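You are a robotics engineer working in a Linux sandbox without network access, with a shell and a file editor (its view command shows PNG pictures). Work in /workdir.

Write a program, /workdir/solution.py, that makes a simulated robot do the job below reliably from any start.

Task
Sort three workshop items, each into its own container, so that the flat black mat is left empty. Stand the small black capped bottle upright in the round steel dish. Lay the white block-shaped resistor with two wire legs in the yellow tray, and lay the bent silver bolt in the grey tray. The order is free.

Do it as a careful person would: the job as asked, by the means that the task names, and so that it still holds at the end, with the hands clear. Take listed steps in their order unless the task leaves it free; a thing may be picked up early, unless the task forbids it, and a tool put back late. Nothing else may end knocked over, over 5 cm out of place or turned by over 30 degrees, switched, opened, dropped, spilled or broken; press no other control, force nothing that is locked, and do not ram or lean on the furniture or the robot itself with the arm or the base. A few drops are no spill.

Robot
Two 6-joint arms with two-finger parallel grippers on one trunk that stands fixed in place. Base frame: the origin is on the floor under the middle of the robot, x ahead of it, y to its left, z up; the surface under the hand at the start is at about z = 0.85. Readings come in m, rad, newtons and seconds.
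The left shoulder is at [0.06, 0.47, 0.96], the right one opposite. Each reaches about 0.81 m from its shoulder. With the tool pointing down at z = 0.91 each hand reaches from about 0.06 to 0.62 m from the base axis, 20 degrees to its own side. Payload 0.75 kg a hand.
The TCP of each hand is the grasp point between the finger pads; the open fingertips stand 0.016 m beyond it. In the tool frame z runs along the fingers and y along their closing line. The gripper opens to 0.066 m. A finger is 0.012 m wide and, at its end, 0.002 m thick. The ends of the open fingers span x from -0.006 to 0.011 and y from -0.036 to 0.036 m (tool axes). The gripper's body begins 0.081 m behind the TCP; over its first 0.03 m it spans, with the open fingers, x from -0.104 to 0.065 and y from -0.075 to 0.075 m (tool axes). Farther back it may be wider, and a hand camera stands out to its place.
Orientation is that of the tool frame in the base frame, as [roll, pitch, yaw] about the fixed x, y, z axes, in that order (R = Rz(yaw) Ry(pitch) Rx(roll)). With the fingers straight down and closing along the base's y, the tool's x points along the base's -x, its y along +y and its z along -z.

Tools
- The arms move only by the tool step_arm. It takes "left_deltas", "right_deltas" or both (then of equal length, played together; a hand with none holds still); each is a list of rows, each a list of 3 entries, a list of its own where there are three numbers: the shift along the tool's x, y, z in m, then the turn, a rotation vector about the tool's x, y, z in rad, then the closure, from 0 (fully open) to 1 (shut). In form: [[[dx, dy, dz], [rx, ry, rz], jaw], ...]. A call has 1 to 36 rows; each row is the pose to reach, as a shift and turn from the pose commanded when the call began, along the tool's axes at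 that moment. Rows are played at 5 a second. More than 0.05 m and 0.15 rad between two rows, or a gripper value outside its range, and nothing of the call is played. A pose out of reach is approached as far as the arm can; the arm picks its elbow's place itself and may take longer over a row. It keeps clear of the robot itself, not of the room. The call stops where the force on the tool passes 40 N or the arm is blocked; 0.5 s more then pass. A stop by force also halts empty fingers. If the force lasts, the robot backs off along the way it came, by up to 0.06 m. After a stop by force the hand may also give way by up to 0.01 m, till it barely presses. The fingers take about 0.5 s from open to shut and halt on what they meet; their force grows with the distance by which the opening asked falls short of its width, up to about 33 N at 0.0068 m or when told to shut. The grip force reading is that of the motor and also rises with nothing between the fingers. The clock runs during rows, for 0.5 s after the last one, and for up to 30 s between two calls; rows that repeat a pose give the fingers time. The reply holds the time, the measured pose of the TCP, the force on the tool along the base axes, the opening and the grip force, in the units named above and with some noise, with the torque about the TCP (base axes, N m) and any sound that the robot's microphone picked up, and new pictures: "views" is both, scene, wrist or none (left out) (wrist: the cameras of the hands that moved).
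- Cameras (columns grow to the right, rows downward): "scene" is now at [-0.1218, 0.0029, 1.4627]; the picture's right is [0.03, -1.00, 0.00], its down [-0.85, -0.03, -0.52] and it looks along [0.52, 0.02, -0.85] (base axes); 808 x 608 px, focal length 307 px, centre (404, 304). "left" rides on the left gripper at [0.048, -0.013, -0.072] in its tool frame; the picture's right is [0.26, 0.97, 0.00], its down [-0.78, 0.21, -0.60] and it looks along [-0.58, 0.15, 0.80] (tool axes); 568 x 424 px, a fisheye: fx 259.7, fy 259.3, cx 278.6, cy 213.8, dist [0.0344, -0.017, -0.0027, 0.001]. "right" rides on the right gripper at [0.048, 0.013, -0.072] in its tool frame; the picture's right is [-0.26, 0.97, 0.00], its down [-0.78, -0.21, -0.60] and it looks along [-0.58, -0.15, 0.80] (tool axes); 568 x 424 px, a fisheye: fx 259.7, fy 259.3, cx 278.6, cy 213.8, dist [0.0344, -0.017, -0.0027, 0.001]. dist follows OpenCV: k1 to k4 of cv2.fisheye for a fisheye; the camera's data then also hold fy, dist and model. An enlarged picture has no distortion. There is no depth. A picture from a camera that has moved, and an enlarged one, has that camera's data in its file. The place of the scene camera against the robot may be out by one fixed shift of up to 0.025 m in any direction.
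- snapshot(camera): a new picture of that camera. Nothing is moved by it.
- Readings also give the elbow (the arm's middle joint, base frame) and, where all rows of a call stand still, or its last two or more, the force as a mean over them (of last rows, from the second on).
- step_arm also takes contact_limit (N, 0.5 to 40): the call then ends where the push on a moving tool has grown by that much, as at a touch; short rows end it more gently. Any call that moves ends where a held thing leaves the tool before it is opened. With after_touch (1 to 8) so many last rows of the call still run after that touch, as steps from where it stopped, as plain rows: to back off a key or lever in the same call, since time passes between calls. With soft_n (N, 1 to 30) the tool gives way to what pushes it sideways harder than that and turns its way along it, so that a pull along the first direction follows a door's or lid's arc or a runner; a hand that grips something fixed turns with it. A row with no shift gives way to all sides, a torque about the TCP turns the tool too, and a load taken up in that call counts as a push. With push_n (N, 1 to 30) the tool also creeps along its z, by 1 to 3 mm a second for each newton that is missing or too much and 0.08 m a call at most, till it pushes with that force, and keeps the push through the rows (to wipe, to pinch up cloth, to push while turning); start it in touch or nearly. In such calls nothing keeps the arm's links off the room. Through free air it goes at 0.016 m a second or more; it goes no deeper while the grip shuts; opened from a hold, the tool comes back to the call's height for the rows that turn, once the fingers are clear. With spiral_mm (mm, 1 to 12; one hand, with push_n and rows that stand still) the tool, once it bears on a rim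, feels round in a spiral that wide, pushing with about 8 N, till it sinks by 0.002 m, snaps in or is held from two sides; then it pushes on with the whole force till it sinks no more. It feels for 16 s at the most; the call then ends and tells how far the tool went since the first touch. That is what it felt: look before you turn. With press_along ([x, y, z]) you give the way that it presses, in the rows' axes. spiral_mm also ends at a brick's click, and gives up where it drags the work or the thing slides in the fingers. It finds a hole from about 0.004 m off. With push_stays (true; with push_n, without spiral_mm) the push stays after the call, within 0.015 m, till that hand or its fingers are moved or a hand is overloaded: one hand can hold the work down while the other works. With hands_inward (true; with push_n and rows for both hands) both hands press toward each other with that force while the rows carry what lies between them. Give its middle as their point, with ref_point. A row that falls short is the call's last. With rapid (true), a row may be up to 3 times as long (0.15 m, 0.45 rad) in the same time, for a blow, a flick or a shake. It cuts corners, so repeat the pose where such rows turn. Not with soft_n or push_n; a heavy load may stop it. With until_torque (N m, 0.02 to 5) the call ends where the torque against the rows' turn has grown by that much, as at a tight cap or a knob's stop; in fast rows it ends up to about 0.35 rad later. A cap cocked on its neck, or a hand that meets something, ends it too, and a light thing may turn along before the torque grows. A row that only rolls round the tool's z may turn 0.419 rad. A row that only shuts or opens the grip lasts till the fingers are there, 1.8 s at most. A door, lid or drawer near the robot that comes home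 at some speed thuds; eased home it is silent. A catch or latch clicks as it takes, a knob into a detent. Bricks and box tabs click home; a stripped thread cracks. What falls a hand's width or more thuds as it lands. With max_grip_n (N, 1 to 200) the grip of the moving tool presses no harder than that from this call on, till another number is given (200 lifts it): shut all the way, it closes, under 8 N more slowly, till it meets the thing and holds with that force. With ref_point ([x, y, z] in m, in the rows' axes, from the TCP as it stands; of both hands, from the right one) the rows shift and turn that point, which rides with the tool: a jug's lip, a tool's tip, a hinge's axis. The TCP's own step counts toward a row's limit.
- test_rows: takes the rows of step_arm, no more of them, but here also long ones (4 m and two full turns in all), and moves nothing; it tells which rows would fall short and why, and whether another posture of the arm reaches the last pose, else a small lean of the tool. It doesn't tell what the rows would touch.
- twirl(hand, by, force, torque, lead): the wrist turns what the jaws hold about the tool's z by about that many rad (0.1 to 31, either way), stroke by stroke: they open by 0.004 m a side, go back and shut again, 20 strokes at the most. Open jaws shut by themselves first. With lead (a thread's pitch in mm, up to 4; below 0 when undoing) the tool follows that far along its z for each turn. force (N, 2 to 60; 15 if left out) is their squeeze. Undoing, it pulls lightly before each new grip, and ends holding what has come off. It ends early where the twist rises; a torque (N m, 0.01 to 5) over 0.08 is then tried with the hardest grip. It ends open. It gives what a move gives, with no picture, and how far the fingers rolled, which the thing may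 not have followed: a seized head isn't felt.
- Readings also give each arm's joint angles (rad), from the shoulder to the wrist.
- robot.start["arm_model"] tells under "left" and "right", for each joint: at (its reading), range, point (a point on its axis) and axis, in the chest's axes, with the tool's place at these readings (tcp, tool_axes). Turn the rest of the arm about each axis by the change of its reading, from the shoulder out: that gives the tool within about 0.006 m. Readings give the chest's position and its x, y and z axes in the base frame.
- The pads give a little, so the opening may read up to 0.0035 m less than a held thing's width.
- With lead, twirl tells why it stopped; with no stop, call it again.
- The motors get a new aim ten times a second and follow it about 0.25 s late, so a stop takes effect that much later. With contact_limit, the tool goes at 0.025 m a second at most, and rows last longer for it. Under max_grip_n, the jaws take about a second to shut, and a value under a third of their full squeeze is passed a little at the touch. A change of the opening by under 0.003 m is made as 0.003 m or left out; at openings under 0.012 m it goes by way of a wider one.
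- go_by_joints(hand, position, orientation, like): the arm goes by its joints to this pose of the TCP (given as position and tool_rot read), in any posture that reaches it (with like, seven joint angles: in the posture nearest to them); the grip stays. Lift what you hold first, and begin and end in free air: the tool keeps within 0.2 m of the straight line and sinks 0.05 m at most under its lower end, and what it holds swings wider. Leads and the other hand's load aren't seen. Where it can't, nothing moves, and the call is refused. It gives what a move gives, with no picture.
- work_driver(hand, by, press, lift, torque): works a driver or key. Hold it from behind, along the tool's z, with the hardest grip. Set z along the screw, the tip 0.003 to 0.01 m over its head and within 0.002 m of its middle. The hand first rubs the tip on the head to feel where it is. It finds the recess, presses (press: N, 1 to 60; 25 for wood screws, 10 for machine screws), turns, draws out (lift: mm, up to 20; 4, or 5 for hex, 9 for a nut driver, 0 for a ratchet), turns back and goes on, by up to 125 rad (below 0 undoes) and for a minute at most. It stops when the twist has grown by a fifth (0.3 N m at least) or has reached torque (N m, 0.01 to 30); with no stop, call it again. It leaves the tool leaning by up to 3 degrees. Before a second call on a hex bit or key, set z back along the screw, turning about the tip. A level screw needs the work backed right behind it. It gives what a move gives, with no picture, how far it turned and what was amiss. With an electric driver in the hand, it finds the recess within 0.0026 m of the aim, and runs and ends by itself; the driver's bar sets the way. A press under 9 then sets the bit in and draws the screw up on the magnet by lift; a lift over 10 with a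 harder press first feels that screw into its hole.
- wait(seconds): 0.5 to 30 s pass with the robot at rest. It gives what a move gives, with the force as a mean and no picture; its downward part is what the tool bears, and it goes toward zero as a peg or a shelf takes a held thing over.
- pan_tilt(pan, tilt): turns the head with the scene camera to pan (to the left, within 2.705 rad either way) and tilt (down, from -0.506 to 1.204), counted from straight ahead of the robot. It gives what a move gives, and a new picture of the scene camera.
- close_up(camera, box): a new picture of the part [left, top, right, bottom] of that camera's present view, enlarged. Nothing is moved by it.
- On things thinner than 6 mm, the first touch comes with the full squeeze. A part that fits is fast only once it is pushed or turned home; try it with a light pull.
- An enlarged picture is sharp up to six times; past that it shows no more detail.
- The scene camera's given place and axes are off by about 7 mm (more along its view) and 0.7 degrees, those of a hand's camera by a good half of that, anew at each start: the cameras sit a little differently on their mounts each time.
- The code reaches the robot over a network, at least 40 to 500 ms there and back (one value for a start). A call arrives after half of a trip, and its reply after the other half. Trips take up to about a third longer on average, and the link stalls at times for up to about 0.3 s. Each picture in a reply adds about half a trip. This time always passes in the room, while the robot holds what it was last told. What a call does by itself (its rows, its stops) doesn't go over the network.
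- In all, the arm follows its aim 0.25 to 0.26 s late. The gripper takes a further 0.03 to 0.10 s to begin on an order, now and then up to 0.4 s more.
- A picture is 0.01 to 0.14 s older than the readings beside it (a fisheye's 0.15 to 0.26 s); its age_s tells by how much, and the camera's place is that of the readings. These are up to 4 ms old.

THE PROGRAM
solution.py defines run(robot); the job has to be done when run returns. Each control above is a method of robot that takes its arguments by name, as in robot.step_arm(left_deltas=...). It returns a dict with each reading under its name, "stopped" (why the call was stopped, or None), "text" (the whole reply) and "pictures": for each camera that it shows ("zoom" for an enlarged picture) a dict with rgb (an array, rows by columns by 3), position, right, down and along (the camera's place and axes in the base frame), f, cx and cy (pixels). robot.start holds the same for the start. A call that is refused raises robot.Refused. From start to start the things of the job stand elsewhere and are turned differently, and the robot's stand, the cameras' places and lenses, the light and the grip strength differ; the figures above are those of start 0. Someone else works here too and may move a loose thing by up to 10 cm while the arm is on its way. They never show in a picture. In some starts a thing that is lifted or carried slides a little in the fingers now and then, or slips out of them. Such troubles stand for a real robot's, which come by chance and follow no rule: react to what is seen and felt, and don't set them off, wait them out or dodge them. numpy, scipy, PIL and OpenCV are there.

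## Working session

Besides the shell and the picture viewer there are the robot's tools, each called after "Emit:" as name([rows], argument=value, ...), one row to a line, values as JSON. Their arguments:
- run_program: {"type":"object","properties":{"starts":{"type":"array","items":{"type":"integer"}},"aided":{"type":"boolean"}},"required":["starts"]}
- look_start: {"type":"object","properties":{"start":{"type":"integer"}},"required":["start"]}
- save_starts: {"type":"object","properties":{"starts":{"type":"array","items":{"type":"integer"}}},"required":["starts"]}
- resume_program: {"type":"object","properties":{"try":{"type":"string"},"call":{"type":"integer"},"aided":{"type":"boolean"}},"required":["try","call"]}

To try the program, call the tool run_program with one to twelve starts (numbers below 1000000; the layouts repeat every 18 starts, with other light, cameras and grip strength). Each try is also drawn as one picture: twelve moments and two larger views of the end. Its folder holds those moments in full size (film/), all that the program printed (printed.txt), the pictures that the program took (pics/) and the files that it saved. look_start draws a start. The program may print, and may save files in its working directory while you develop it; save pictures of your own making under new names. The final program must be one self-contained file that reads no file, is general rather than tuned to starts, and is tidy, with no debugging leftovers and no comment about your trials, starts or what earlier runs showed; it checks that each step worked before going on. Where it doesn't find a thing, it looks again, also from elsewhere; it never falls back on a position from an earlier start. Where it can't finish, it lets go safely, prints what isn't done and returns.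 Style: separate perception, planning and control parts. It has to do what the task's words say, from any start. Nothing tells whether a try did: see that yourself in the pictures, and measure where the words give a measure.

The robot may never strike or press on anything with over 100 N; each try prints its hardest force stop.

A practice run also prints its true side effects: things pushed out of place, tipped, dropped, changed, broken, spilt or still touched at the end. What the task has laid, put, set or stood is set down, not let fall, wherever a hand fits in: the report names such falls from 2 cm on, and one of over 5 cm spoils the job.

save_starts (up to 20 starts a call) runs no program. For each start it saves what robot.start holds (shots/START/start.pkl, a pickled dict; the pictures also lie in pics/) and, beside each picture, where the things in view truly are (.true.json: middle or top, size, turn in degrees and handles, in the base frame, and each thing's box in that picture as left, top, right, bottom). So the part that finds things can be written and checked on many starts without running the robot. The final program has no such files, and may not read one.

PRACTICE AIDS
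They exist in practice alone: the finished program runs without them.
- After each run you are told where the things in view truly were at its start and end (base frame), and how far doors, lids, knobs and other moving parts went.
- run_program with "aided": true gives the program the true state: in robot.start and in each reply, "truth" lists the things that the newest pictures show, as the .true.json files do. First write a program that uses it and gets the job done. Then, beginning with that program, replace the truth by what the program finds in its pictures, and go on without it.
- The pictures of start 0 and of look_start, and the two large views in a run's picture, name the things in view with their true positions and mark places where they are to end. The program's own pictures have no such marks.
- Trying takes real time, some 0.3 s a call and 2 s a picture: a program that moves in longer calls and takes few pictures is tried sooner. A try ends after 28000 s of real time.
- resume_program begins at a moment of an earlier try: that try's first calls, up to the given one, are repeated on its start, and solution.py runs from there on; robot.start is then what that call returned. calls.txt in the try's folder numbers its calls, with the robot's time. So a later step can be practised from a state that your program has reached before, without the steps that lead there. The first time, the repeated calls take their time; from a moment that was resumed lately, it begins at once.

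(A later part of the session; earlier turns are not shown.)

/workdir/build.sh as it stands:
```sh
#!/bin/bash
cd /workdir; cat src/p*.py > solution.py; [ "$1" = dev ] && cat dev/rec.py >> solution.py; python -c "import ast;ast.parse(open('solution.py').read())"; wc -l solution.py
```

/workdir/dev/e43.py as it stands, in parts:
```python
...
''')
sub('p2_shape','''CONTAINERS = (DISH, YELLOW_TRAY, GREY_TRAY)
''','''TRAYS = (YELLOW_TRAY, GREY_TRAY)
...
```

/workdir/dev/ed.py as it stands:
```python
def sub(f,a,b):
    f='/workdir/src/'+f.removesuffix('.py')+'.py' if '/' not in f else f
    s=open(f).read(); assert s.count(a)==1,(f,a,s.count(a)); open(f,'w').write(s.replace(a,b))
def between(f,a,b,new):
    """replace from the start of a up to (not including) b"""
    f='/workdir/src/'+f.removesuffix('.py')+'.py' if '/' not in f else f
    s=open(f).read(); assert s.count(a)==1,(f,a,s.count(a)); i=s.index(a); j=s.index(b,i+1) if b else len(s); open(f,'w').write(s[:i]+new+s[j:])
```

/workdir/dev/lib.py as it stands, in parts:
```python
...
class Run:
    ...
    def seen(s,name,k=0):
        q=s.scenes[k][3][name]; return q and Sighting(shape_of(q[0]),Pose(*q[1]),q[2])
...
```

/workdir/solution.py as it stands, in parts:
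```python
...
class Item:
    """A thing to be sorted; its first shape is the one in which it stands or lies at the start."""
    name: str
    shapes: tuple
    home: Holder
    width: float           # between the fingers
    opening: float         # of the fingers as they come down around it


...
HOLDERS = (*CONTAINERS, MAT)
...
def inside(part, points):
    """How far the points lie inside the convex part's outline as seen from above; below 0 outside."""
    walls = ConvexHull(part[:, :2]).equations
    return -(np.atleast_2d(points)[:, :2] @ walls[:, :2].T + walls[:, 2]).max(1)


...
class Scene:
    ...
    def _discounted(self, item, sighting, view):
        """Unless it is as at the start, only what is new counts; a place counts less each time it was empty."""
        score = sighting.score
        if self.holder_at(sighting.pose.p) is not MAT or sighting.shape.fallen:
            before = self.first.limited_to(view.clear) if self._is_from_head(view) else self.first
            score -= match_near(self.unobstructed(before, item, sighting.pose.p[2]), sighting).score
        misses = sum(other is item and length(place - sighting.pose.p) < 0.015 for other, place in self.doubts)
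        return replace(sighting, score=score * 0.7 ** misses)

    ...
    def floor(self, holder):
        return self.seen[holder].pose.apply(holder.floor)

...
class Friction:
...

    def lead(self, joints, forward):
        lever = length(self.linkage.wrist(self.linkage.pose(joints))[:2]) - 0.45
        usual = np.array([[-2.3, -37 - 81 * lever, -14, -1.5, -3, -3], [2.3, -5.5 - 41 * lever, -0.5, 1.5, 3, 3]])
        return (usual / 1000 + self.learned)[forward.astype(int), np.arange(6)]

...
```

Emit:
run_program(starts=[124,125,126,127,128,129], aided=true)

```text
start 124: the program ran to its end; ended at 428 s after 212 calls; force stops 0; side effects: none; picture: runs/019_start124/film.png
truly, at the start (base frame, m): flux bottle middle [0.45, -0.02, 0.887], turned -90.0 degrees; dish top [0.411, 0.232, 0.864], turned -88.0 degrees; power resistor middle [0.383, -0.029, 0.863], turned 0.0 degrees; parts tray top [0.46, -0.23, 0.852], turned -90.0 degrees; bent bolt middle [0.4, -0.085, 0.863], turned -90.0 degrees; scrap tray top [0.348, -0.342, 0.852], turned -178.0 degrees; scrap tray middle [0.348, -0.342, 0.86], turned -178.0 degrees; brass standoff middle [0.444, -0.254, 0.854], turned -70.0 degrees; control knob middle [0.475, -0.258, 0.86], turned -90.0 degrees; parts tray middle [0.46, -0.23, 0.86], turned -90.0 degrees; capacitor middle [0.447, -0.202, 0.857], turned -98.0 degrees; flux bottle cap middle [0.45, -0.02, 0.911], turned -90.0 degrees; new carbon filter middle [0.41, -0.05, 0.854], turned -90.0 degrees; desoldering braid middle [0.561, -0.278, 0.854], turned 25.0 degrees; steel parts dish middle [0.411, 0.232, 0.871], turned -88.0 degrees; lamp board middle [0.565, -0.38, 0.859], turned -86.0 degrees
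truly, at the end (base frame, m): flux bottle middle [0.406, 0.229, 0.892], turned -73.0 degrees; dish top [0.411, 0.232, 0.864], turned -88.0 degrees; power resistor middle [0.463, -0.234, 0.856], turned 90.0 degrees; parts tray top [0.46, -0.23, 0.852], turned -90.0 degrees; bent bolt middle [0.346, -0.345, 0.856], turned -90.0 degrees; scrap tray top [0.348, -0.342, 0.852], turned -178.0 degrees; scrap tray middle [0.348, -0.342, 0.86], turned -178.0 degrees; case lid middle [0.415, 0.68, 0.853], turned -78.0 degrees; board brush middle [0.416, -0.69, 0.858], turned -10.0 degrees; brass wool middle [0.538, -0.585, 0.871], slid to -0.0 (shut 0.0, open 0.012); brass wool pot middle [0.538, -0.585, 0.865], turned -90.0 degrees; flux bottle cap middle [0.406, 0.229, 0.916], turned -73.0 degrees; brass standoff middle [0.444, -0.254, 0.854], turned -70.0 degrees; probe lead middle [0.587, 0.495, 0.863]; control knob middle [0.475, -0.258, 0.86], turned -90.0 degrees; lamp board middle [0.565, -0.38, 0.859], turned -86.0 degrees
truly, parts that move: brass wool slides from 0 (shut) to 12 (open) mm: -0 at the start, -0 to -0 on the way, -0 at the end; ribbon cable turns from 0 (shut) to 40 (open) degrees: -0 at the start, -0 to -0 on the way, -0 at the end; output board turns from 0 (shut) to 40 (open) degrees: 0 at the start, 0 to 0 on the way, 0 at the end; ribbon cable turns from 0 (shut) to 40 (open) degrees: -0 at the start, -0 to -0 on the way, -0 at the end; ribbon cable turns from 0 (shut) to 40 (open) degrees: -0 at the start, -0 to -0 on the way, -0 at the end; wire loom turns from 0 (shut) to 40 (open) degrees: -0 at the start, -0 to -0 on the way, -0 at the end; wire loom turns from 0 (shut) to 40 (open) degrees: 0 at the start, 0 to 0 on the way, 0 at the end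; mode dial turns from 0 (shut) to 270 (open) degrees: 0 at the start, 0 to 0 on the way, 0 at the end
Looking again: the steel dish is no longer where it was.
Looking again: the grey tray is no longer where it was.
Looking again: the yellow tray is no longer where it was.
Done: all three items are in their containers.

start 125: the program ran to its end; ended at 342 s after 187 calls; force stops 0; side effects: none; picture: runs/019_start125/film.png
truly, at the start (base frame, m): flux bottle middle [0.4, -0.02, 0.887], turned -90.0 degrees; dish top [0.299, 0.215, 0.864], turned -34.0 degrees; power resistor middle [0.325, -0.025, 0.863], turned -90.0 degrees; parts tray top [0.396, -0.311, 0.852], turned -168.0 degrees; bent bolt middle [0.35, -0.085, 0.863], turned -90.0 degrees; scrap tray top [0.235, -0.331, 0.852], turned 167.0 degrees; flux bottle cap middle [0.4, -0.02, 0.911], turned -90.0 degrees; brass standoff middle [0.369, -0.301, 0.854], turned -148.0 degrees; capacitor middle [0.421, -0.293, 0.857], turned -176.0 degrees; parts tray middle [0.396, -0.311, 0.86], turned -168.0 degrees; control knob middle [0.372, -0.332, 0.86], turned -168.0 degrees; capacitor middle [0.429, -0.32, 0.857], turned -163.0 degrees; new carbon filter middle [0.36, -0.05, 0.854], turned -90.0 degrees; desoldering braid middle [0.511, -0.278, 0.854], turned 25.0 degrees; scrap tray middle [0.235, -0.331, 0.86], turned 167.0 degrees; ribbon cable middle [0.469, 0.05, 0.866], turned to -0.0 degrees (shut 0.0, open 40.0)
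truly, at the end (base frame, m): flux bottle middle [0.303, 0.214, 0.892], turned -68.0 degrees; dish top [0.299, 0.215, 0.864], turned -34.0 degrees; power resistor middle [0.391, -0.313, 0.856], turned -168.0 degrees; parts tray top [0.396, -0.311, 0.852], turned -168.0 degrees; bent bolt middle [0.238, -0.328, 0.856], turned 75.0 degrees; scrap tray top [0.235, -0.331, 0.852], turned 167.0 degrees; case lid middle [0.365, 0.68, 0.853], turned -78.0 degrees; scrap tray middle [0.235, -0.331, 0.86], turned 167.0 degrees; board brush middle [0.366, -0.69, 0.858], turned -10.0 degrees; brass wool middle [0.488, -0.585, 0.871], slid to -0.0 (shut 0.0, open 0.012); control knob middle [0.372, -0.332, 0.86], turned -168.0 degrees; brass wool pot middle [0.488, -0.585, 0.865], turned -90.0 degrees; flux bottle cap middle [0.303, 0.214, 0.916], turned -68.0 degrees; brass standoff middle [0.369, -0.301, 0.854], turned -148.0 degrees; parts tray middle [0.396, -0.311, 0.86], turned -168.0 degrees; capacitor middle [0.429, -0.32, 0.857], turned -163.0 degrees
truly, parts that move: ribbon cable turns from 0 (shut) to 40 (open) degrees: -0 at the start, -0 to -0 on the way, -0 at the end; brass wool slides from 0 (shut) to 12 (open) mm: -0 at the start, -0 to -0 on the way, -0 at the end; output board turns from 0 (shut) to 40 (open) degrees: 0 at the start, 0 to 0 on the way, 0 at the end; ribbon cable turns from 0 (shut) to 40 (open) degrees: -0 at the start, -0 to -0 on the way, -0 at the end; ribbon cable turns from 0 (shut) to 40 (open) degrees: -0 at the start, -0 to -0 on the way, -0 at the end; mode dial turns from 0 (shut) to 270 (open) degrees: 0 at the start, 0 to 0 on the way, 0 at the end; wire loom turns from 0 (shut) to 40 (open) degrees: -0 at the start, -0 to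 -0 on the way, -0 at the end; wire loom turns from 0 (shut) to 40 (open) degrees: 0 at the start, 0 to 0 on the way, 0 at the end
Looking again: the steel dish is no longer where it was.
Looking again: the grey tray is no longer where it was.
Looking again: the resistor is no longer where it was.
Done: all three items are in their containers.

start 126: the program ran to its end; ended at 411 s after 237 calls; force stops 0; side effects: none; picture: runs/019_start126/film.png
truly, at the start (base frame, m): flux bottle middle [0.4, 0.18, 0.887], turned -90.0 degrees; dish top [0.361, 0.398, 0.864], turned -83.0 degrees; power resistor middle [0.325, 0.175, 0.863], turned -90.0 degrees; parts tray top [0.414, -0.067, 0.852], turned -87.0 degrees; bent bolt middle [0.388, 0.115, 0.863], turned 81.0 degrees; scrap tray top [0.273, -0.112, 0.852], turned -31.0 degrees; flux bottle cap middle [0.4, 0.18, 0.911], turned -90.0 degrees; steel parts dish middle [0.361, 0.398, 0.871], turned -83.0 degrees; ribbon cable middle [0.469, 0.25, 0.866], turned to -0.0 degrees (shut 0.0, open 40.0); scrap tray middle [0.273, -0.112, 0.86], turned -31.0 degrees; capacitor middle [0.4, -0.04, 0.857], turned -95.0 degrees; parts tray middle [0.414, -0.067, 0.86], turned -87.0 degrees; battery middle [0.488, 0.412, 0.857], turned -10.0 degrees; brass standoff middle [0.399, -0.092, 0.854], turned -67.0 degrees; capacitor middle [0.428, -0.036, 0.857], turned -82.0 degrees; control knob middle [0.43, -0.094, 0.86], turned -87.0 degrees
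truly, at the end (base frame, m): flux bottle middle [0.362, 0.398, 0.892], turned -60.0 degrees; dish top [0.361, 0.398, 0.864], turned -83.0 degrees; power resistor middle [0.417, -0.068, 0.856], turned -87.0 degrees; parts tray top [0.414, -0.067, 0.852], turned -87.0 degrees; bent bolt middle [0.276, -0.11, 0.856], turned 57.0 degrees; scrap tray top [0.273, -0.112, 0.852], turned -31.0 degrees; flux bottle cap middle [0.362, 0.398, 0.916], turned -60.0 degrees; board brush middle [0.366, -0.49, 0.858], turned -10.0 degrees; steel parts dish middle [0.361, 0.398, 0.871], turned -83.0 degrees; spliced wire middle [0.47, -0.521, 0.852], turned -82.0 degrees; battery middle [0.492, 0.442, 0.857], turned 7.0 degrees; brass wool middle [0.488, -0.385, 0.871], slid to -0.0 (shut 0.0, open 0.012); battery middle [0.488, 0.412, 0.857], turned -10.0 degrees; used carbon filter middle [0.566, -0.61, 0.954], turned -90.0 degrees; probe lead middle [0.537, 0.545, 0.863]; brass wool pot middle [0.488, -0.385, 0.865], turned -90.0 degrees
truly, parts that move: ribbon cable turns from 0 (shut) to 40 (open) degrees: -0 at the start, -0 to -0 on the way, -0 at the end; brass wool slides from 0 (shut) to 12 (open) mm: -0 at the start, -0 to -0 on the way, -0 at the end; fume fan switch turns from -12 (shut) to 12 (open) degrees: -12 at the start, -12 to -12 on the way, -12 at the end; output board turns from 0 (shut) to 40 (open) degrees: 0 at the start, 0 to 0 on the way, 0 at the end; ribbon cable turns from 0 (shut) to 40 (open) degrees: -0 at the start, -0 to -0 on the way, -0 at the end; ribbon cable turns from 0 (shut) to 40 (open) degrees: -0 at the start, -0 to -0 on the way, -0 at the end; wire loom turns from 0 (shut) to 40 (open) degrees: -0 at the start, -0 to -0 on the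 way, -0 at the end; wire loom turns from 0 (shut) to 40 (open) degrees: 0 at the start, 0 to 0 on the way, 0 at the end
Looking again: the steel dish is no longer where it was.
Looking again: the grey tray is no longer where it was.
Looking again: the yellow tray is no longer where it was.
Done: all three items are in their containers.

start 127: the program ran to its end; ended at 426 s after 206 calls; force stops 0; side effects: none; picture: runs/019_start127/film.png
truly, at the start (base frame, m): flux bottle middle [0.4, 0.03, 0.887], turned -90.0 degrees; dish top [0.338, 0.227, 0.864], turned -79.0 degrees; power resistor middle [0.309, -0.025, 0.863], turned 78.0 degrees; parts tray top [0.397, -0.223, 0.852], turned -103.0 degrees; bent bolt middle [0.384, -0.03, 0.863], turned 109.0 degrees; scrap tray top [0.294, -0.272, 0.852], turned 92.0 degrees; flux bottle cap middle [0.4, 0.03, 0.911], turned -90.0 degrees; capacitor middle [0.391, -0.193, 0.857], turned -111.0 degrees; parts tray middle [0.397, -0.223, 0.86], turned -103.0 degrees; brass standoff middle [0.376, -0.243, 0.854], turned -83.0 degrees; capacitor middle [0.419, -0.197, 0.857], turned -98.0 degrees; scrap tray middle [0.294, -0.272, 0.86], turned 92.0 degrees; control knob middle [0.405, -0.254, 0.86], turned -103.0 degrees; new carbon filter middle [0.36, 0.0, 0.854], turned -90.0 degrees; steel parts dish middle [0.338, 0.227, 0.871], turned -79.0 degrees; ribbon cable middle [0.469, 0.1, 0.866], turned to -0.0 degrees (shut 0.0, open 40.0)
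truly, at the end (base frame, m): flux bottle middle [0.342, 0.228, 0.892], turned -90.0 degrees; dish top [0.338, 0.227, 0.864], turned -79.0 degrees; power resistor middle [0.398, -0.225, 0.856], turned 77.0 degrees; parts tray top [0.397, -0.223, 0.852], turned -103.0 degrees; bent bolt middle [0.299, -0.273, 0.856], turned 1.0 degrees; scrap tray top [0.294, -0.272, 0.852], turned 92.0 degrees; board brush middle [0.366, -0.64, 0.858], turned -10.0 degrees; brass wool middle [0.488, -0.535, 0.871], slid to -0.0 (shut 0.0, open 0.012); brass wool pot middle [0.488, -0.535, 0.865], turned -90.0 degrees; flux bottle cap middle [0.342, 0.228, 0.916], turned -90.0 degrees; case lid middle [0.365, 0.73, 0.853], turned -78.0 degrees; spliced wire middle [0.47, -0.671, 0.852], turned -82.0 degrees; probe lead middle [0.537, 0.545, 0.863]; scrap tray middle [0.294, -0.272, 0.86], turned 92.0 degrees; steel parts dish middle [0.338, 0.227, 0.871], turned -79.0 degrees; probe lead middle [0.537, 0.395, 0.863]
truly, parts that move: ribbon cable turns from 0 (shut) to 40 (open) degrees: -0 at the start, -0 to -0 on the way, -0 at the end; output board turns from 0 (shut) to 40 (open) degrees: 0 at the start, 0 to 0 on the way, 0 at the end; brass wool slides from 0 (shut) to 12 (open) mm: -0 at the start, -0 to -0 on the way, -0 at the end; wire loom turns from 0 (shut) to 40 (open) degrees: 0 at the start, 0 to 0 on the way, 0 at the end; wire loom turns from 0 (shut) to 40 (open) degrees: -0 at the start, -0 to -0 on the way, -0 at the end; wire loom turns from 0 (shut) to 40 (open) degrees: 0 at the start, 0 to 0 on the way, 0 at the end; wire loom turns from 0 (shut) to 40 (open) degrees: 0 at the start, 0 to 0 on the way, 0 at the end; mode dial turns from 0 (shut) to 270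 (open) degrees: 0 at the start, 0 to 0 on the way, 0 at the end
Looking again: the steel dish is no longer where it was.
Looking again: the grey tray is no longer where it was.
Looking again: the yellow tray is no longer where it was.
Done: all three items are in their containers.

start 128: the program ran to its end; ended at 405 s after 215 calls; force stops 0; side effects: none; picture: runs/019_start128/film.png
truly, at the start (base frame, m): flux bottle middle [0.45, -0.02, 0.887], turned -90.0 degrees; dish top [0.36, 0.136, 0.864], turned 40.0 degrees; power resistor middle [0.387, -0.034, 0.863], turned 164.0 degrees; parts tray top [0.348, -0.193, 0.852], turned -104.0 degrees; bent bolt middle [0.4, -0.085, 0.863], turned -90.0 degrees; scrap tray top [0.35, -0.324, 0.852], turned -60.0 degrees; control knob middle [0.356, -0.224, 0.86], turned -104.0 degrees; parts tray middle [0.348, -0.193, 0.86], turned -104.0 degrees; brass standoff middle [0.327, -0.213, 0.854], turned -84.0 degrees; capacitor middle [0.37, -0.168, 0.857], turned -99.0 degrees; capacitor middle [0.342, -0.163, 0.857], turned -112.0 degrees; steel parts dish middle [0.36, 0.136, 0.871], turned 40.0 degrees; scrap tray middle [0.35, -0.324, 0.86], turned -60.0 degrees; flux bottle cap middle [0.45, -0.02, 0.911], turned -90.0 degrees; new carbon filter middle [0.41, -0.05, 0.854], turned -90.0 degrees; desoldering braid middle [0.561, -0.278, 0.854], turned 25.0 degrees
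truly, at the end (base frame, m): flux bottle middle [0.361, 0.135, 0.892], turned -90.0 degrees; dish top [0.36, 0.136, 0.864], turned 40.0 degrees; power resistor middle [0.348, -0.197, 0.856], turned 76.0 degrees; parts tray top [0.348, -0.193, 0.852], turned -104.0 degrees; bent bolt middle [0.355, -0.324, 0.856], turned 27.0 degrees; scrap tray top [0.35, -0.324, 0.852], turned -60.0 degrees; scrap tray middle [0.35, -0.324, 0.86], turned -60.0 degrees; case lid middle [0.415, 0.68, 0.853], turned -78.0 degrees; board brush middle [0.416, -0.69, 0.858], turned -10.0 degrees; brass wool middle [0.538, -0.585, 0.871], slid to -0.0 (shut 0.0, open 0.012); brass wool pot middle [0.538, -0.585, 0.865], turned -90.0 degrees; control knob middle [0.356, -0.224, 0.86], turned -104.0 degrees; brass standoff middle [0.327, -0.213, 0.854], turned -84.0 degrees; probe lead middle [0.587, 0.495, 0.863]; spliced wire middle [0.52, -0.722, 0.852], turned -82.0 degrees; solder dispenser middle [0.606, -0.455, 0.858], turned 10.0 degrees
truly, parts that move: brass wool slides from 0 (shut) to 12 (open) mm: -0 at the start, -0 to -0 on the way, -0 at the end; ribbon cable turns from 0 (shut) to 40 (open) degrees: -0 at the start, -0 to -0 on the way, -0 at the end; output board turns from 0 (shut) to 40 (open) degrees: 0 at the start, 0 to 0 on the way, 0 at the end; wire loom turns from 0 (shut) to 40 (open) degrees: 0 at the start, 0 to 0 on the way, 0 at the end; wire loom turns from 0 (shut) to 40 (open) degrees: -0 at the start, -0 to -0 on the way, -0 at the end; wire loom turns from 0 (shut) to 40 (open) degrees: 0 at the start, 0 to 0 on the way, 0 at the end; wire loom turns from 0 (shut) to 40 (open) degrees: 0 at the start, 0 to 0 on the way, 0 at the end; wire loom turns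 from 0 (shut) to 40 (open) degrees: 0 at the start, 0 to 0 on the way, 0 at the end
Looking again: the steel dish is no longer where it was.
Looking again: the grey tray is no longer where it was.
Looking again: the yellow tray is no longer where it was.
Done: all three items are in their containers.

start 129: the program ran to its end; ended at 481 s after 248 calls; force stops 0; side effects: none; picture: runs/019_start129/film.png
truly, at the start (base frame, m): flux bottle middle [0.45, 0.13, 0.887], turned -90.0 degrees; dish top [0.391, 0.34, 0.864], turned 92.0 degrees; power resistor middle [0.367, 0.135, 0.863], turned -81.0 degrees; parts tray top [0.459, -0.018, 0.852], turned 7.0 degrees; bent bolt middle [0.4, 0.065, 0.863], turned -90.0 degrees; scrap tray top [0.329, -0.09, 0.852], turned -25.0 degrees; flux bottle cap middle [0.45, 0.13, 0.911], turned -90.0 degrees; scrap tray middle [0.329, -0.09, 0.86], turned -25.0 degrees; steel parts dish middle [0.391, 0.34, 0.871], turned 92.0 degrees; new carbon filter middle [0.41, 0.1, 0.854], turned -90.0 degrees; capacitor middle [0.433, -0.034, 0.857], turned -1.0 degrees; capacitor middle [0.427, -0.006, 0.857], turned 12.0 degrees; ribbon cable middle [0.519, 0.2, 0.866], turned to -0.0 degrees (shut 0.0, open 40.0); ribbon cable middle [0.56, 0.162, 0.911], turned to -0.0 degrees (shut 0.0, open 40.0); parts tray middle [0.459, -0.018, 0.86], turned 7.0 degrees; brass standoff middle [0.485, -0.031, 0.854], turned 27.0 degrees
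truly, at the end (base frame, m): flux bottle middle [0.389, 0.34, 0.892], turned -60.0 degrees; dish top [0.391, 0.34, 0.864], turned 92.0 degrees; power resistor middle [0.467, -0.019, 0.856], turned -173.0 degrees; parts tray top [0.459, -0.018, 0.852], turned 7.0 degrees; bent bolt middle [0.333, -0.089, 0.856], turned 62.0 degrees; scrap tray top [0.329, -0.09, 0.852], turned -25.0 degrees; flux bottle cap middle [0.389, 0.34, 0.916], turned -60.0 degrees; board brush middle [0.416, -0.54, 0.858], turned -10.0 degrees; steel parts dish middle [0.391, 0.34, 0.871], turned 92.0 degrees; spliced wire middle [0.52, -0.571, 0.852], turned -82.0 degrees; brass wool middle [0.538, -0.435, 0.871], slid to -0.0 (shut 0.0, open 0.012); brass wool pot middle [0.538, -0.435, 0.865], turned -90.0 degrees; battery middle [0.542, 0.392, 0.857], turned 7.0 degrees; battery middle [0.538, 0.362, 0.857], turned -10.0 degrees; probe lead middle [0.587, 0.495, 0.863]; used carbon filter middle [0.616, -0.66, 0.954], turned -90.0 degrees
truly, parts that move: ribbon cable turns from 0 (shut) to 40 (open) degrees: -0 at the start, -0 to -0 on the way, -0 at the end; ribbon cable turns from 0 (shut) to 40 (open) degrees: -0 at the start, -0 to -0 on the way, -0 at the end; brass wool slides from 0 (shut) to 12 (open) mm: -0 at the start, -0 to -0 on the way, -0 at the end; ribbon cable turns from 0 (shut) to 40 (open) degrees: -0 at the start, -0 to -0 on the way, -0 at the end; output board turns from 0 (shut) to 40 (open) degrees: 0 at the start, 0 to 0 on the way, 0 at the end; wire loom turns from 0 (shut) to 40 (open) degrees: -0 at the start, -0 to -0 on the way, -0 at the end; wire loom turns from 0 (shut) to 40 (open) degrees: 0 at the start, 0 to 0 on the way, 0 at the end; wire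 loom turns from 0 (shut) to 40 (open) degrees: 0 at the start, 0 to 0 on the way, 0 at the end
Looking again: the steel dish is no longer where it was.
Looking again: the grey tray is no longer where it was.
Looking again: the yellow tray is no longer where it was.
Looking again: the resistor lies otherwise than it seemed.
Done: all three items are in their containers.
```

```bash
cd /workdir; ./build.sh; awk 'length>120 {print FILENAME": "FNR": "length": "$0}' src/*.py; python -m pyflakes solution.py 2>&1 | head; python - <<'E'
import ast,re,collections
s=open('/workdir/solution.py').read(); t=ast.parse(s)
names=set()
for n in ast.walk(t):
    if isinstance(n,(ast.FunctionDef,ast.ClassDef)): names.add(n.name)
    if isinstance(n,ast.Name) and isinstance(n.ctx,ast.Store): names.add(n.id)
    if isinstance(n,ast.Attribute) and isinstance(n.ctx,ast.Store): names.add(n.attr)
    if isinstance(n,ast.alias): names.add((n.asname or n.name).split('.')[0])
    if isinstance(n,ast.arg): names.add(n.arg)
c=collections.Counter(re.findall(r'\w+',s))
print([n for n in sorted(names) if c[n]<2])
# unused args / locals
for f in ast.walk(t):
    if isinstance(f,ast.FunctionDef):
        loads={n.id for n in ast.walk(f) if isinstance(n,ast.Name) and isinstance(n.ctx,ast.Load)}
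        st={n.id for n in ast.walk(f) if isinstance(n,ast.Name) and isinstance(n.ctx,ast.Store)}|{a.arg for a in f.args.args}
        u=st-loads-{'_','self'}
        if u: print(f.name,u)
attrs=collections.Counter(n.attr for n in ast.walk(t) if isinstance(n,ast.Attribute) and isinstance(n.ctx,ast.Load))
print('attrs never read',[n.attr for n in ast.walk(t) if isinstance(n,ast.Attribute) and isinstance(n.ctx,ast.Store) and not attrs[n.attr]])
E
```

```text
1665 solution.py
src/p5_scene.py: 144: 121:         return next((holder for holder in filter(self.seen.get, HOLDERS) if inside(self.floor(holder), point) > 0), None)
src/p6_plan.py: 31: 123:         bend = np.arccos(np.clip((wrist @ wrist - self.upper ** 2 - self.fore ** 2) / (2 * self.upper * self.fore), -1, 1))
python3.13: No module named pyflakes
['__matmul__']
attrs never read []
```

```bash
cd /workdir/dev; cat > e45.py <<'E'
from ed import *
sub('p5_scene','''        return next((holder for holder in filter(self.seen.get, HOLDERS) if inside(self.floor(holder), point) > 0), None)
''','''        holders = filter(self.seen.get, HOLDERS)
        return next((holder for holder in holders if inside(self.floor(holder), point) > 0), None)
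''')
sub('p6_plan','''        bend = np.arccos(np.clip((wrist @ wrist - self.upper ** 2 - self.fore ** 2) / (2 * self.upper * self.fore), -1, 1))
''','''        cosine = (wrist @ wrist - self.upper ** 2 - self.fore ** 2) / (2 * self.upper * self.fore)
        bend = np.arccos(np.clip(cosine, -1, 1))
''')
sub('p5_scene','''"""Unless it is as at the start, only what is new counts; a place counts less each time it was empty."""''','''"""Away from the item's first support, only what is new counts; a place counts less each time it was empty."""''')
sub('p2_shape','''its first shape is the one in which it stands or lies at the start."""''','''its first shape is the one in which it properly stands or lies."""''')
sub('p7_ctl','''    def lead(self, joints, forward):
        lever''','''    def lead(self, joints, forward):
        """The upper arm sags under its weight, the more the farther out the wrist is."""
        lever''')
E
python e45.py; cd ..; ./build.sh; awk 'length>120' solution.py; grep -nE '(#|""").*\b(start|starts|trial|try|tries|run|runs|earlier|debug|truth)\b' solution.py; grep -n "print(" solution.py; grep -nE "open\(|pickle|import " solution.py; sed -n '/^class Scene/,/^class Terrain/p' solution.py
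```

```text
1668 solution.py
110:    """A square-pixel raster on a level plane; rows run along x, columns along y."""
523:    """For each pose, shifted all over the field: how well the edges in view run along those of the shape."""
1220:        """Tool poses from start to goal that keep the points (in the tool frame) above all in between."""
1325:            print(f"The {self.hand} arm did not move: {refusal}")
1399:            print(f"The {self.hand} arm stays as it is: {refusal}")
1622:                print(f"Looking again: {trouble}.")
1666:        print(f"Not done: the {item.name} is not in the {item.home.name}.")
1668:        print("Done: all three items are in their containers.")
11:import copy
12:import functools
13:import itertools
14:from contextlib import contextmanager
15:from dataclasses import dataclass, replace
17:import cv2
18:import numpy as np
19:from scipy.optimize import least_squares
20:from scipy.spatial import ConvexHull
21:from scipy.spatial.transform import Rotation
class Scene:
    """The mat, the containers and the items, as they were last seen."""

    def __init__(self, view):
        self.first = self.view = view
        self.seen = dict.fromkeys((*HOLDERS, *ITEMS))
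        self.witnessed = {}    # what a hand camera has seen from close by
        self.doubts = []       # items, each with a place where a hand camera has not found it
        self.handled = set()   # items that may have fallen over
        self.update(view)
        self.first = view.without(self.parts_of(ITEMS), 4)

    def update(self, view):
        """Takes in a new picture from the head camera."""
        self.view, before = view, dict(self.seen)
        for thing, last in before.items():
            again = last and follow(self.unobstructed(view, thing, last.pose.p[2]), last)
            self.seen[thing] = again if again and again.score > 0.85 * last.score else None
        for thing, last in before.items():
            found = self.seen[thing] or self._find(thing)
            covered = thing in HOLDERS and last and (not found or found.score < 0.75 * last.score)
            self.seen[thing] = last if covered else found

    def _find(self, thing):
        sightings = self._search(thing, self.view, WORK_CENTRE, WORK_HALF)
        if known := self.witnessed.get(thing):
            sightings.append(replace(known, score=known.shape.sure + match_near(self.view, known).score))
        return surest(sightings)

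    def spot(self, thing, view, centre, half):
        """Looks for the thing in a hand camera's view; the head's picture helps to tell look-alikes apart."""
        sightings = [sighting for sighting in self._search(thing, view, centre, half) if sighting.certainty >= 1]
        return max(sightings, key=lambda sighting: sighting.score + match_near(self.view, sighting).score, default=None)

    def _search(self, thing, view, centre, half):
        """Sightings within half of the centre."""
        if thing in HOLDERS:
            return candidates(view, thing.shape, centre, half)
        shapes = [shape for shape in thing.shapes if thing in self.handled or not shape.fallen]
        sightings = []
        for holder, z in self._supports(thing, view):
            middle, reach = (self.seen[holder].pose.p, holder.shape.radius) if holder else (centre, half)
            low = np.maximum(centre[:2] - half, middle[:2] - reach)
            high = np.minimum(centre[:2] + half, middle[:2] + reach)
            if np.all(low < high):
                shown = self.unobstructed(view if holder else self._bare_bench(view), thing, z)
                sightings += [self._discounted(thing, sighting, shown) for shape in shapes
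                              for sighting in candidates(shown, shape, np.r_[(low + high) / 2, z], (high - low) / 2)
                              if self._rests_on(sighting, holder)]
        return sightings

    def _supports(self, item, view):
        """What the item may rest on, and how high. It takes a hand camera to tell that it lies across a rim."""
        supports = [(None, BENCH_Z), *((holder, holder.floor_z) for holder in filter(self.seen.get, HOLDERS))]
        if item in self.handled and item is not BOTTLE and not self._is_from_head(view):
            supports += [(tray, tray.rim_z) for tray in filter(self.seen.get, TRAYS)]
        return supports

    def _rests_on(self, sighting, holder):
        """A rim itself resembles the thin items, so the head has to see an item there as well."""
        if not holder or sighting.pose.p[2] < holder.floor_z + 0.001:
            return self.holder_at(sighting.pose.p) is holder
        within = inside(self.seen[holder].pose.apply(holder.mouth), np.vstack(sighting.parts))
        return within.min() < 0 < within.max() + 0.004 and match_near(self.view, sighting).certainty >= 1

    def _is_from_head(self, view):
        return view.pose is self.view.pose

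    def _bare_bench(self, view):
        """The view less the mat and the containers; the head's also less all that is as in its first picture."""
        view = view.without(self.parts_of(HOLDERS))
        if not self._is_from_head(view):
            return view
        changed = cv2.GaussianBlur(cv2.absdiff(view.rgb, self.first.rgb), (0, 0), 1.5).max(-1) > 20
        return view.limited_to(grow(changed.astype(np.uint8), 20))

    def _discounted(self, item, sighting, view):
        """Away from the item's first support, only what is new counts; a place counts less each time it was empty."""
        score = sighting.score
        if self.holder_at(sighting.pose.p) is not MAT or sighting.shape.fallen:
            before = self.first.limited_to(view.clear) if self._is_from_head(view) else self.first
            score -= match_near(self.unobstructed(before, item, sighting.pose.p[2]), sighting).score
        misses = sum(other is item and length(place - sighting.pose.p) < 0.015 for other, place in self.doubts)
        return replace(sighting, score=score * 0.7 ** misses)

    def witness(self, thing, sighting):
        self.seen[thing] = self.witnessed[thing] = sighting

    def forget(self, thing):
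        self.seen[thing] = self.witnessed[thing] = None
        self.handled.add(thing)

    def doubt(self, item):
        self.doubts.append((item, self.seen[item].pose.p))
        self.forget(item)

    def unobstructed(self, view, thing, z):
        """For an item that rests at height z: the view less the other items and the walls that rise above it."""
        if thing in HOLDERS:
            return view
        view = view.without(self.parts_except(thing), 4)
        for holder in filter(self.seen.get, CONTAINERS):
            seen = self.seen[holder]
            if holder.rim_z > z + thing.shapes[0].height:
                floor = view.covered_by([self.floor(holder)]) & view.covered_by([seen.pose.apply(holder.mouth)])
                view.clear &= ~grow(view.covered_by(seen.parts) & ~floor, 2)
        return view

    def floor(self, holder):
        return self.seen[holder].pose.apply(holder.floor)

    def holder_at(self, point):
        """The container or mat under the point; None on the bare bench."""
        holders = filter(self.seen.get, HOLDERS)
        return next((holder for holder in holders if inside(self.floor(holder), point) > 0), None)

    def is_bench(self, points):
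        """Whether the head camera sees wood at most of the points."""
        return wood(self.view.sample(self.view.rgb, points[None])).mean() > 0.8

    def is_home(self, item):
        sighting, home = self.seen[item], item.home
        if not (sighting and self.seen[home]) or sighting.shape.fallen:
            return False
        return (abs(sighting.pose.p[2] - home.floor_z) < 0.001
                and inside(self.floor(home), np.vstack(sighting.parts)).min() > -0.003)

    def parts_of(self, things):
        return [part for thing in things if self.seen[thing] for part in self.seen[thing].parts]

    def parts_except(self, item):
        return self.parts_of(other for other in ITEMS if other is not item)

    def strange(self):
        """The mask of what else the head camera sees: all but wood on the bench, dark parts in the yellow tray."""
        view = self.view
        rgb = cv2.GaussianBlur(view.rgb, (0, 0), 1).astype(np.float32)
        mask = ~wood(rgb) & (view.covered_by(self.parts_of(HOLDERS), 4) == 0) & (view.clear > 0)
        if tray := self.seen[YELLOW_TRAY]:
            mouth, floor = (view.covered_by([tray.pose.apply(part)]) > 0 for part in (TRAY_MOUTH, TRAY_FLOOR))
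            dark = mouth & (rgb[..., 0] < np.where(floor, 0.72, 0.45) * np.median(rgb[mouth & floor, 0]))
            mask |= cv2.morphologyEx(dark.astype(np.uint8), cv2.MORPH_CLOSE, disc(3)) > 0
        return mask & (view.covered_by(self.parts_of(ITEMS), 4) == 0)


class Terrain:
```

```bash
cd /workdir/dev; python - <<'E'
from ed import *
sub('p5_scene','''"""Away from the item's first support, only what is new counts; a place counts less each time it was empty."""''','''"""Off the mat or fallen over, only what is new counts; a place counts less each time it was found empty."""''')
E
cd ..; ./build.sh; awk 'length>120' solution.py; rm -rf src_v3; cp -r src src_v3; md5sum solution.py; tail -12 solution.py
```

```text
1668 solution.py
0aa88b02b4ec5c0980a2a0b9064778a7  solution.py
                        self.scene.witness(thing, seen)
                        return
        raise Trouble(f"the {thing.name} is nowhere to be seen")


def run(robot):
    job = Job(robot)
    job.do()
    for item in job.unsorted():
        print(f"Not done: the {item.name} is not in the {item.home.name}.")
    if not job.unsorted():
        print("Done: all three items are in their containers.")
```

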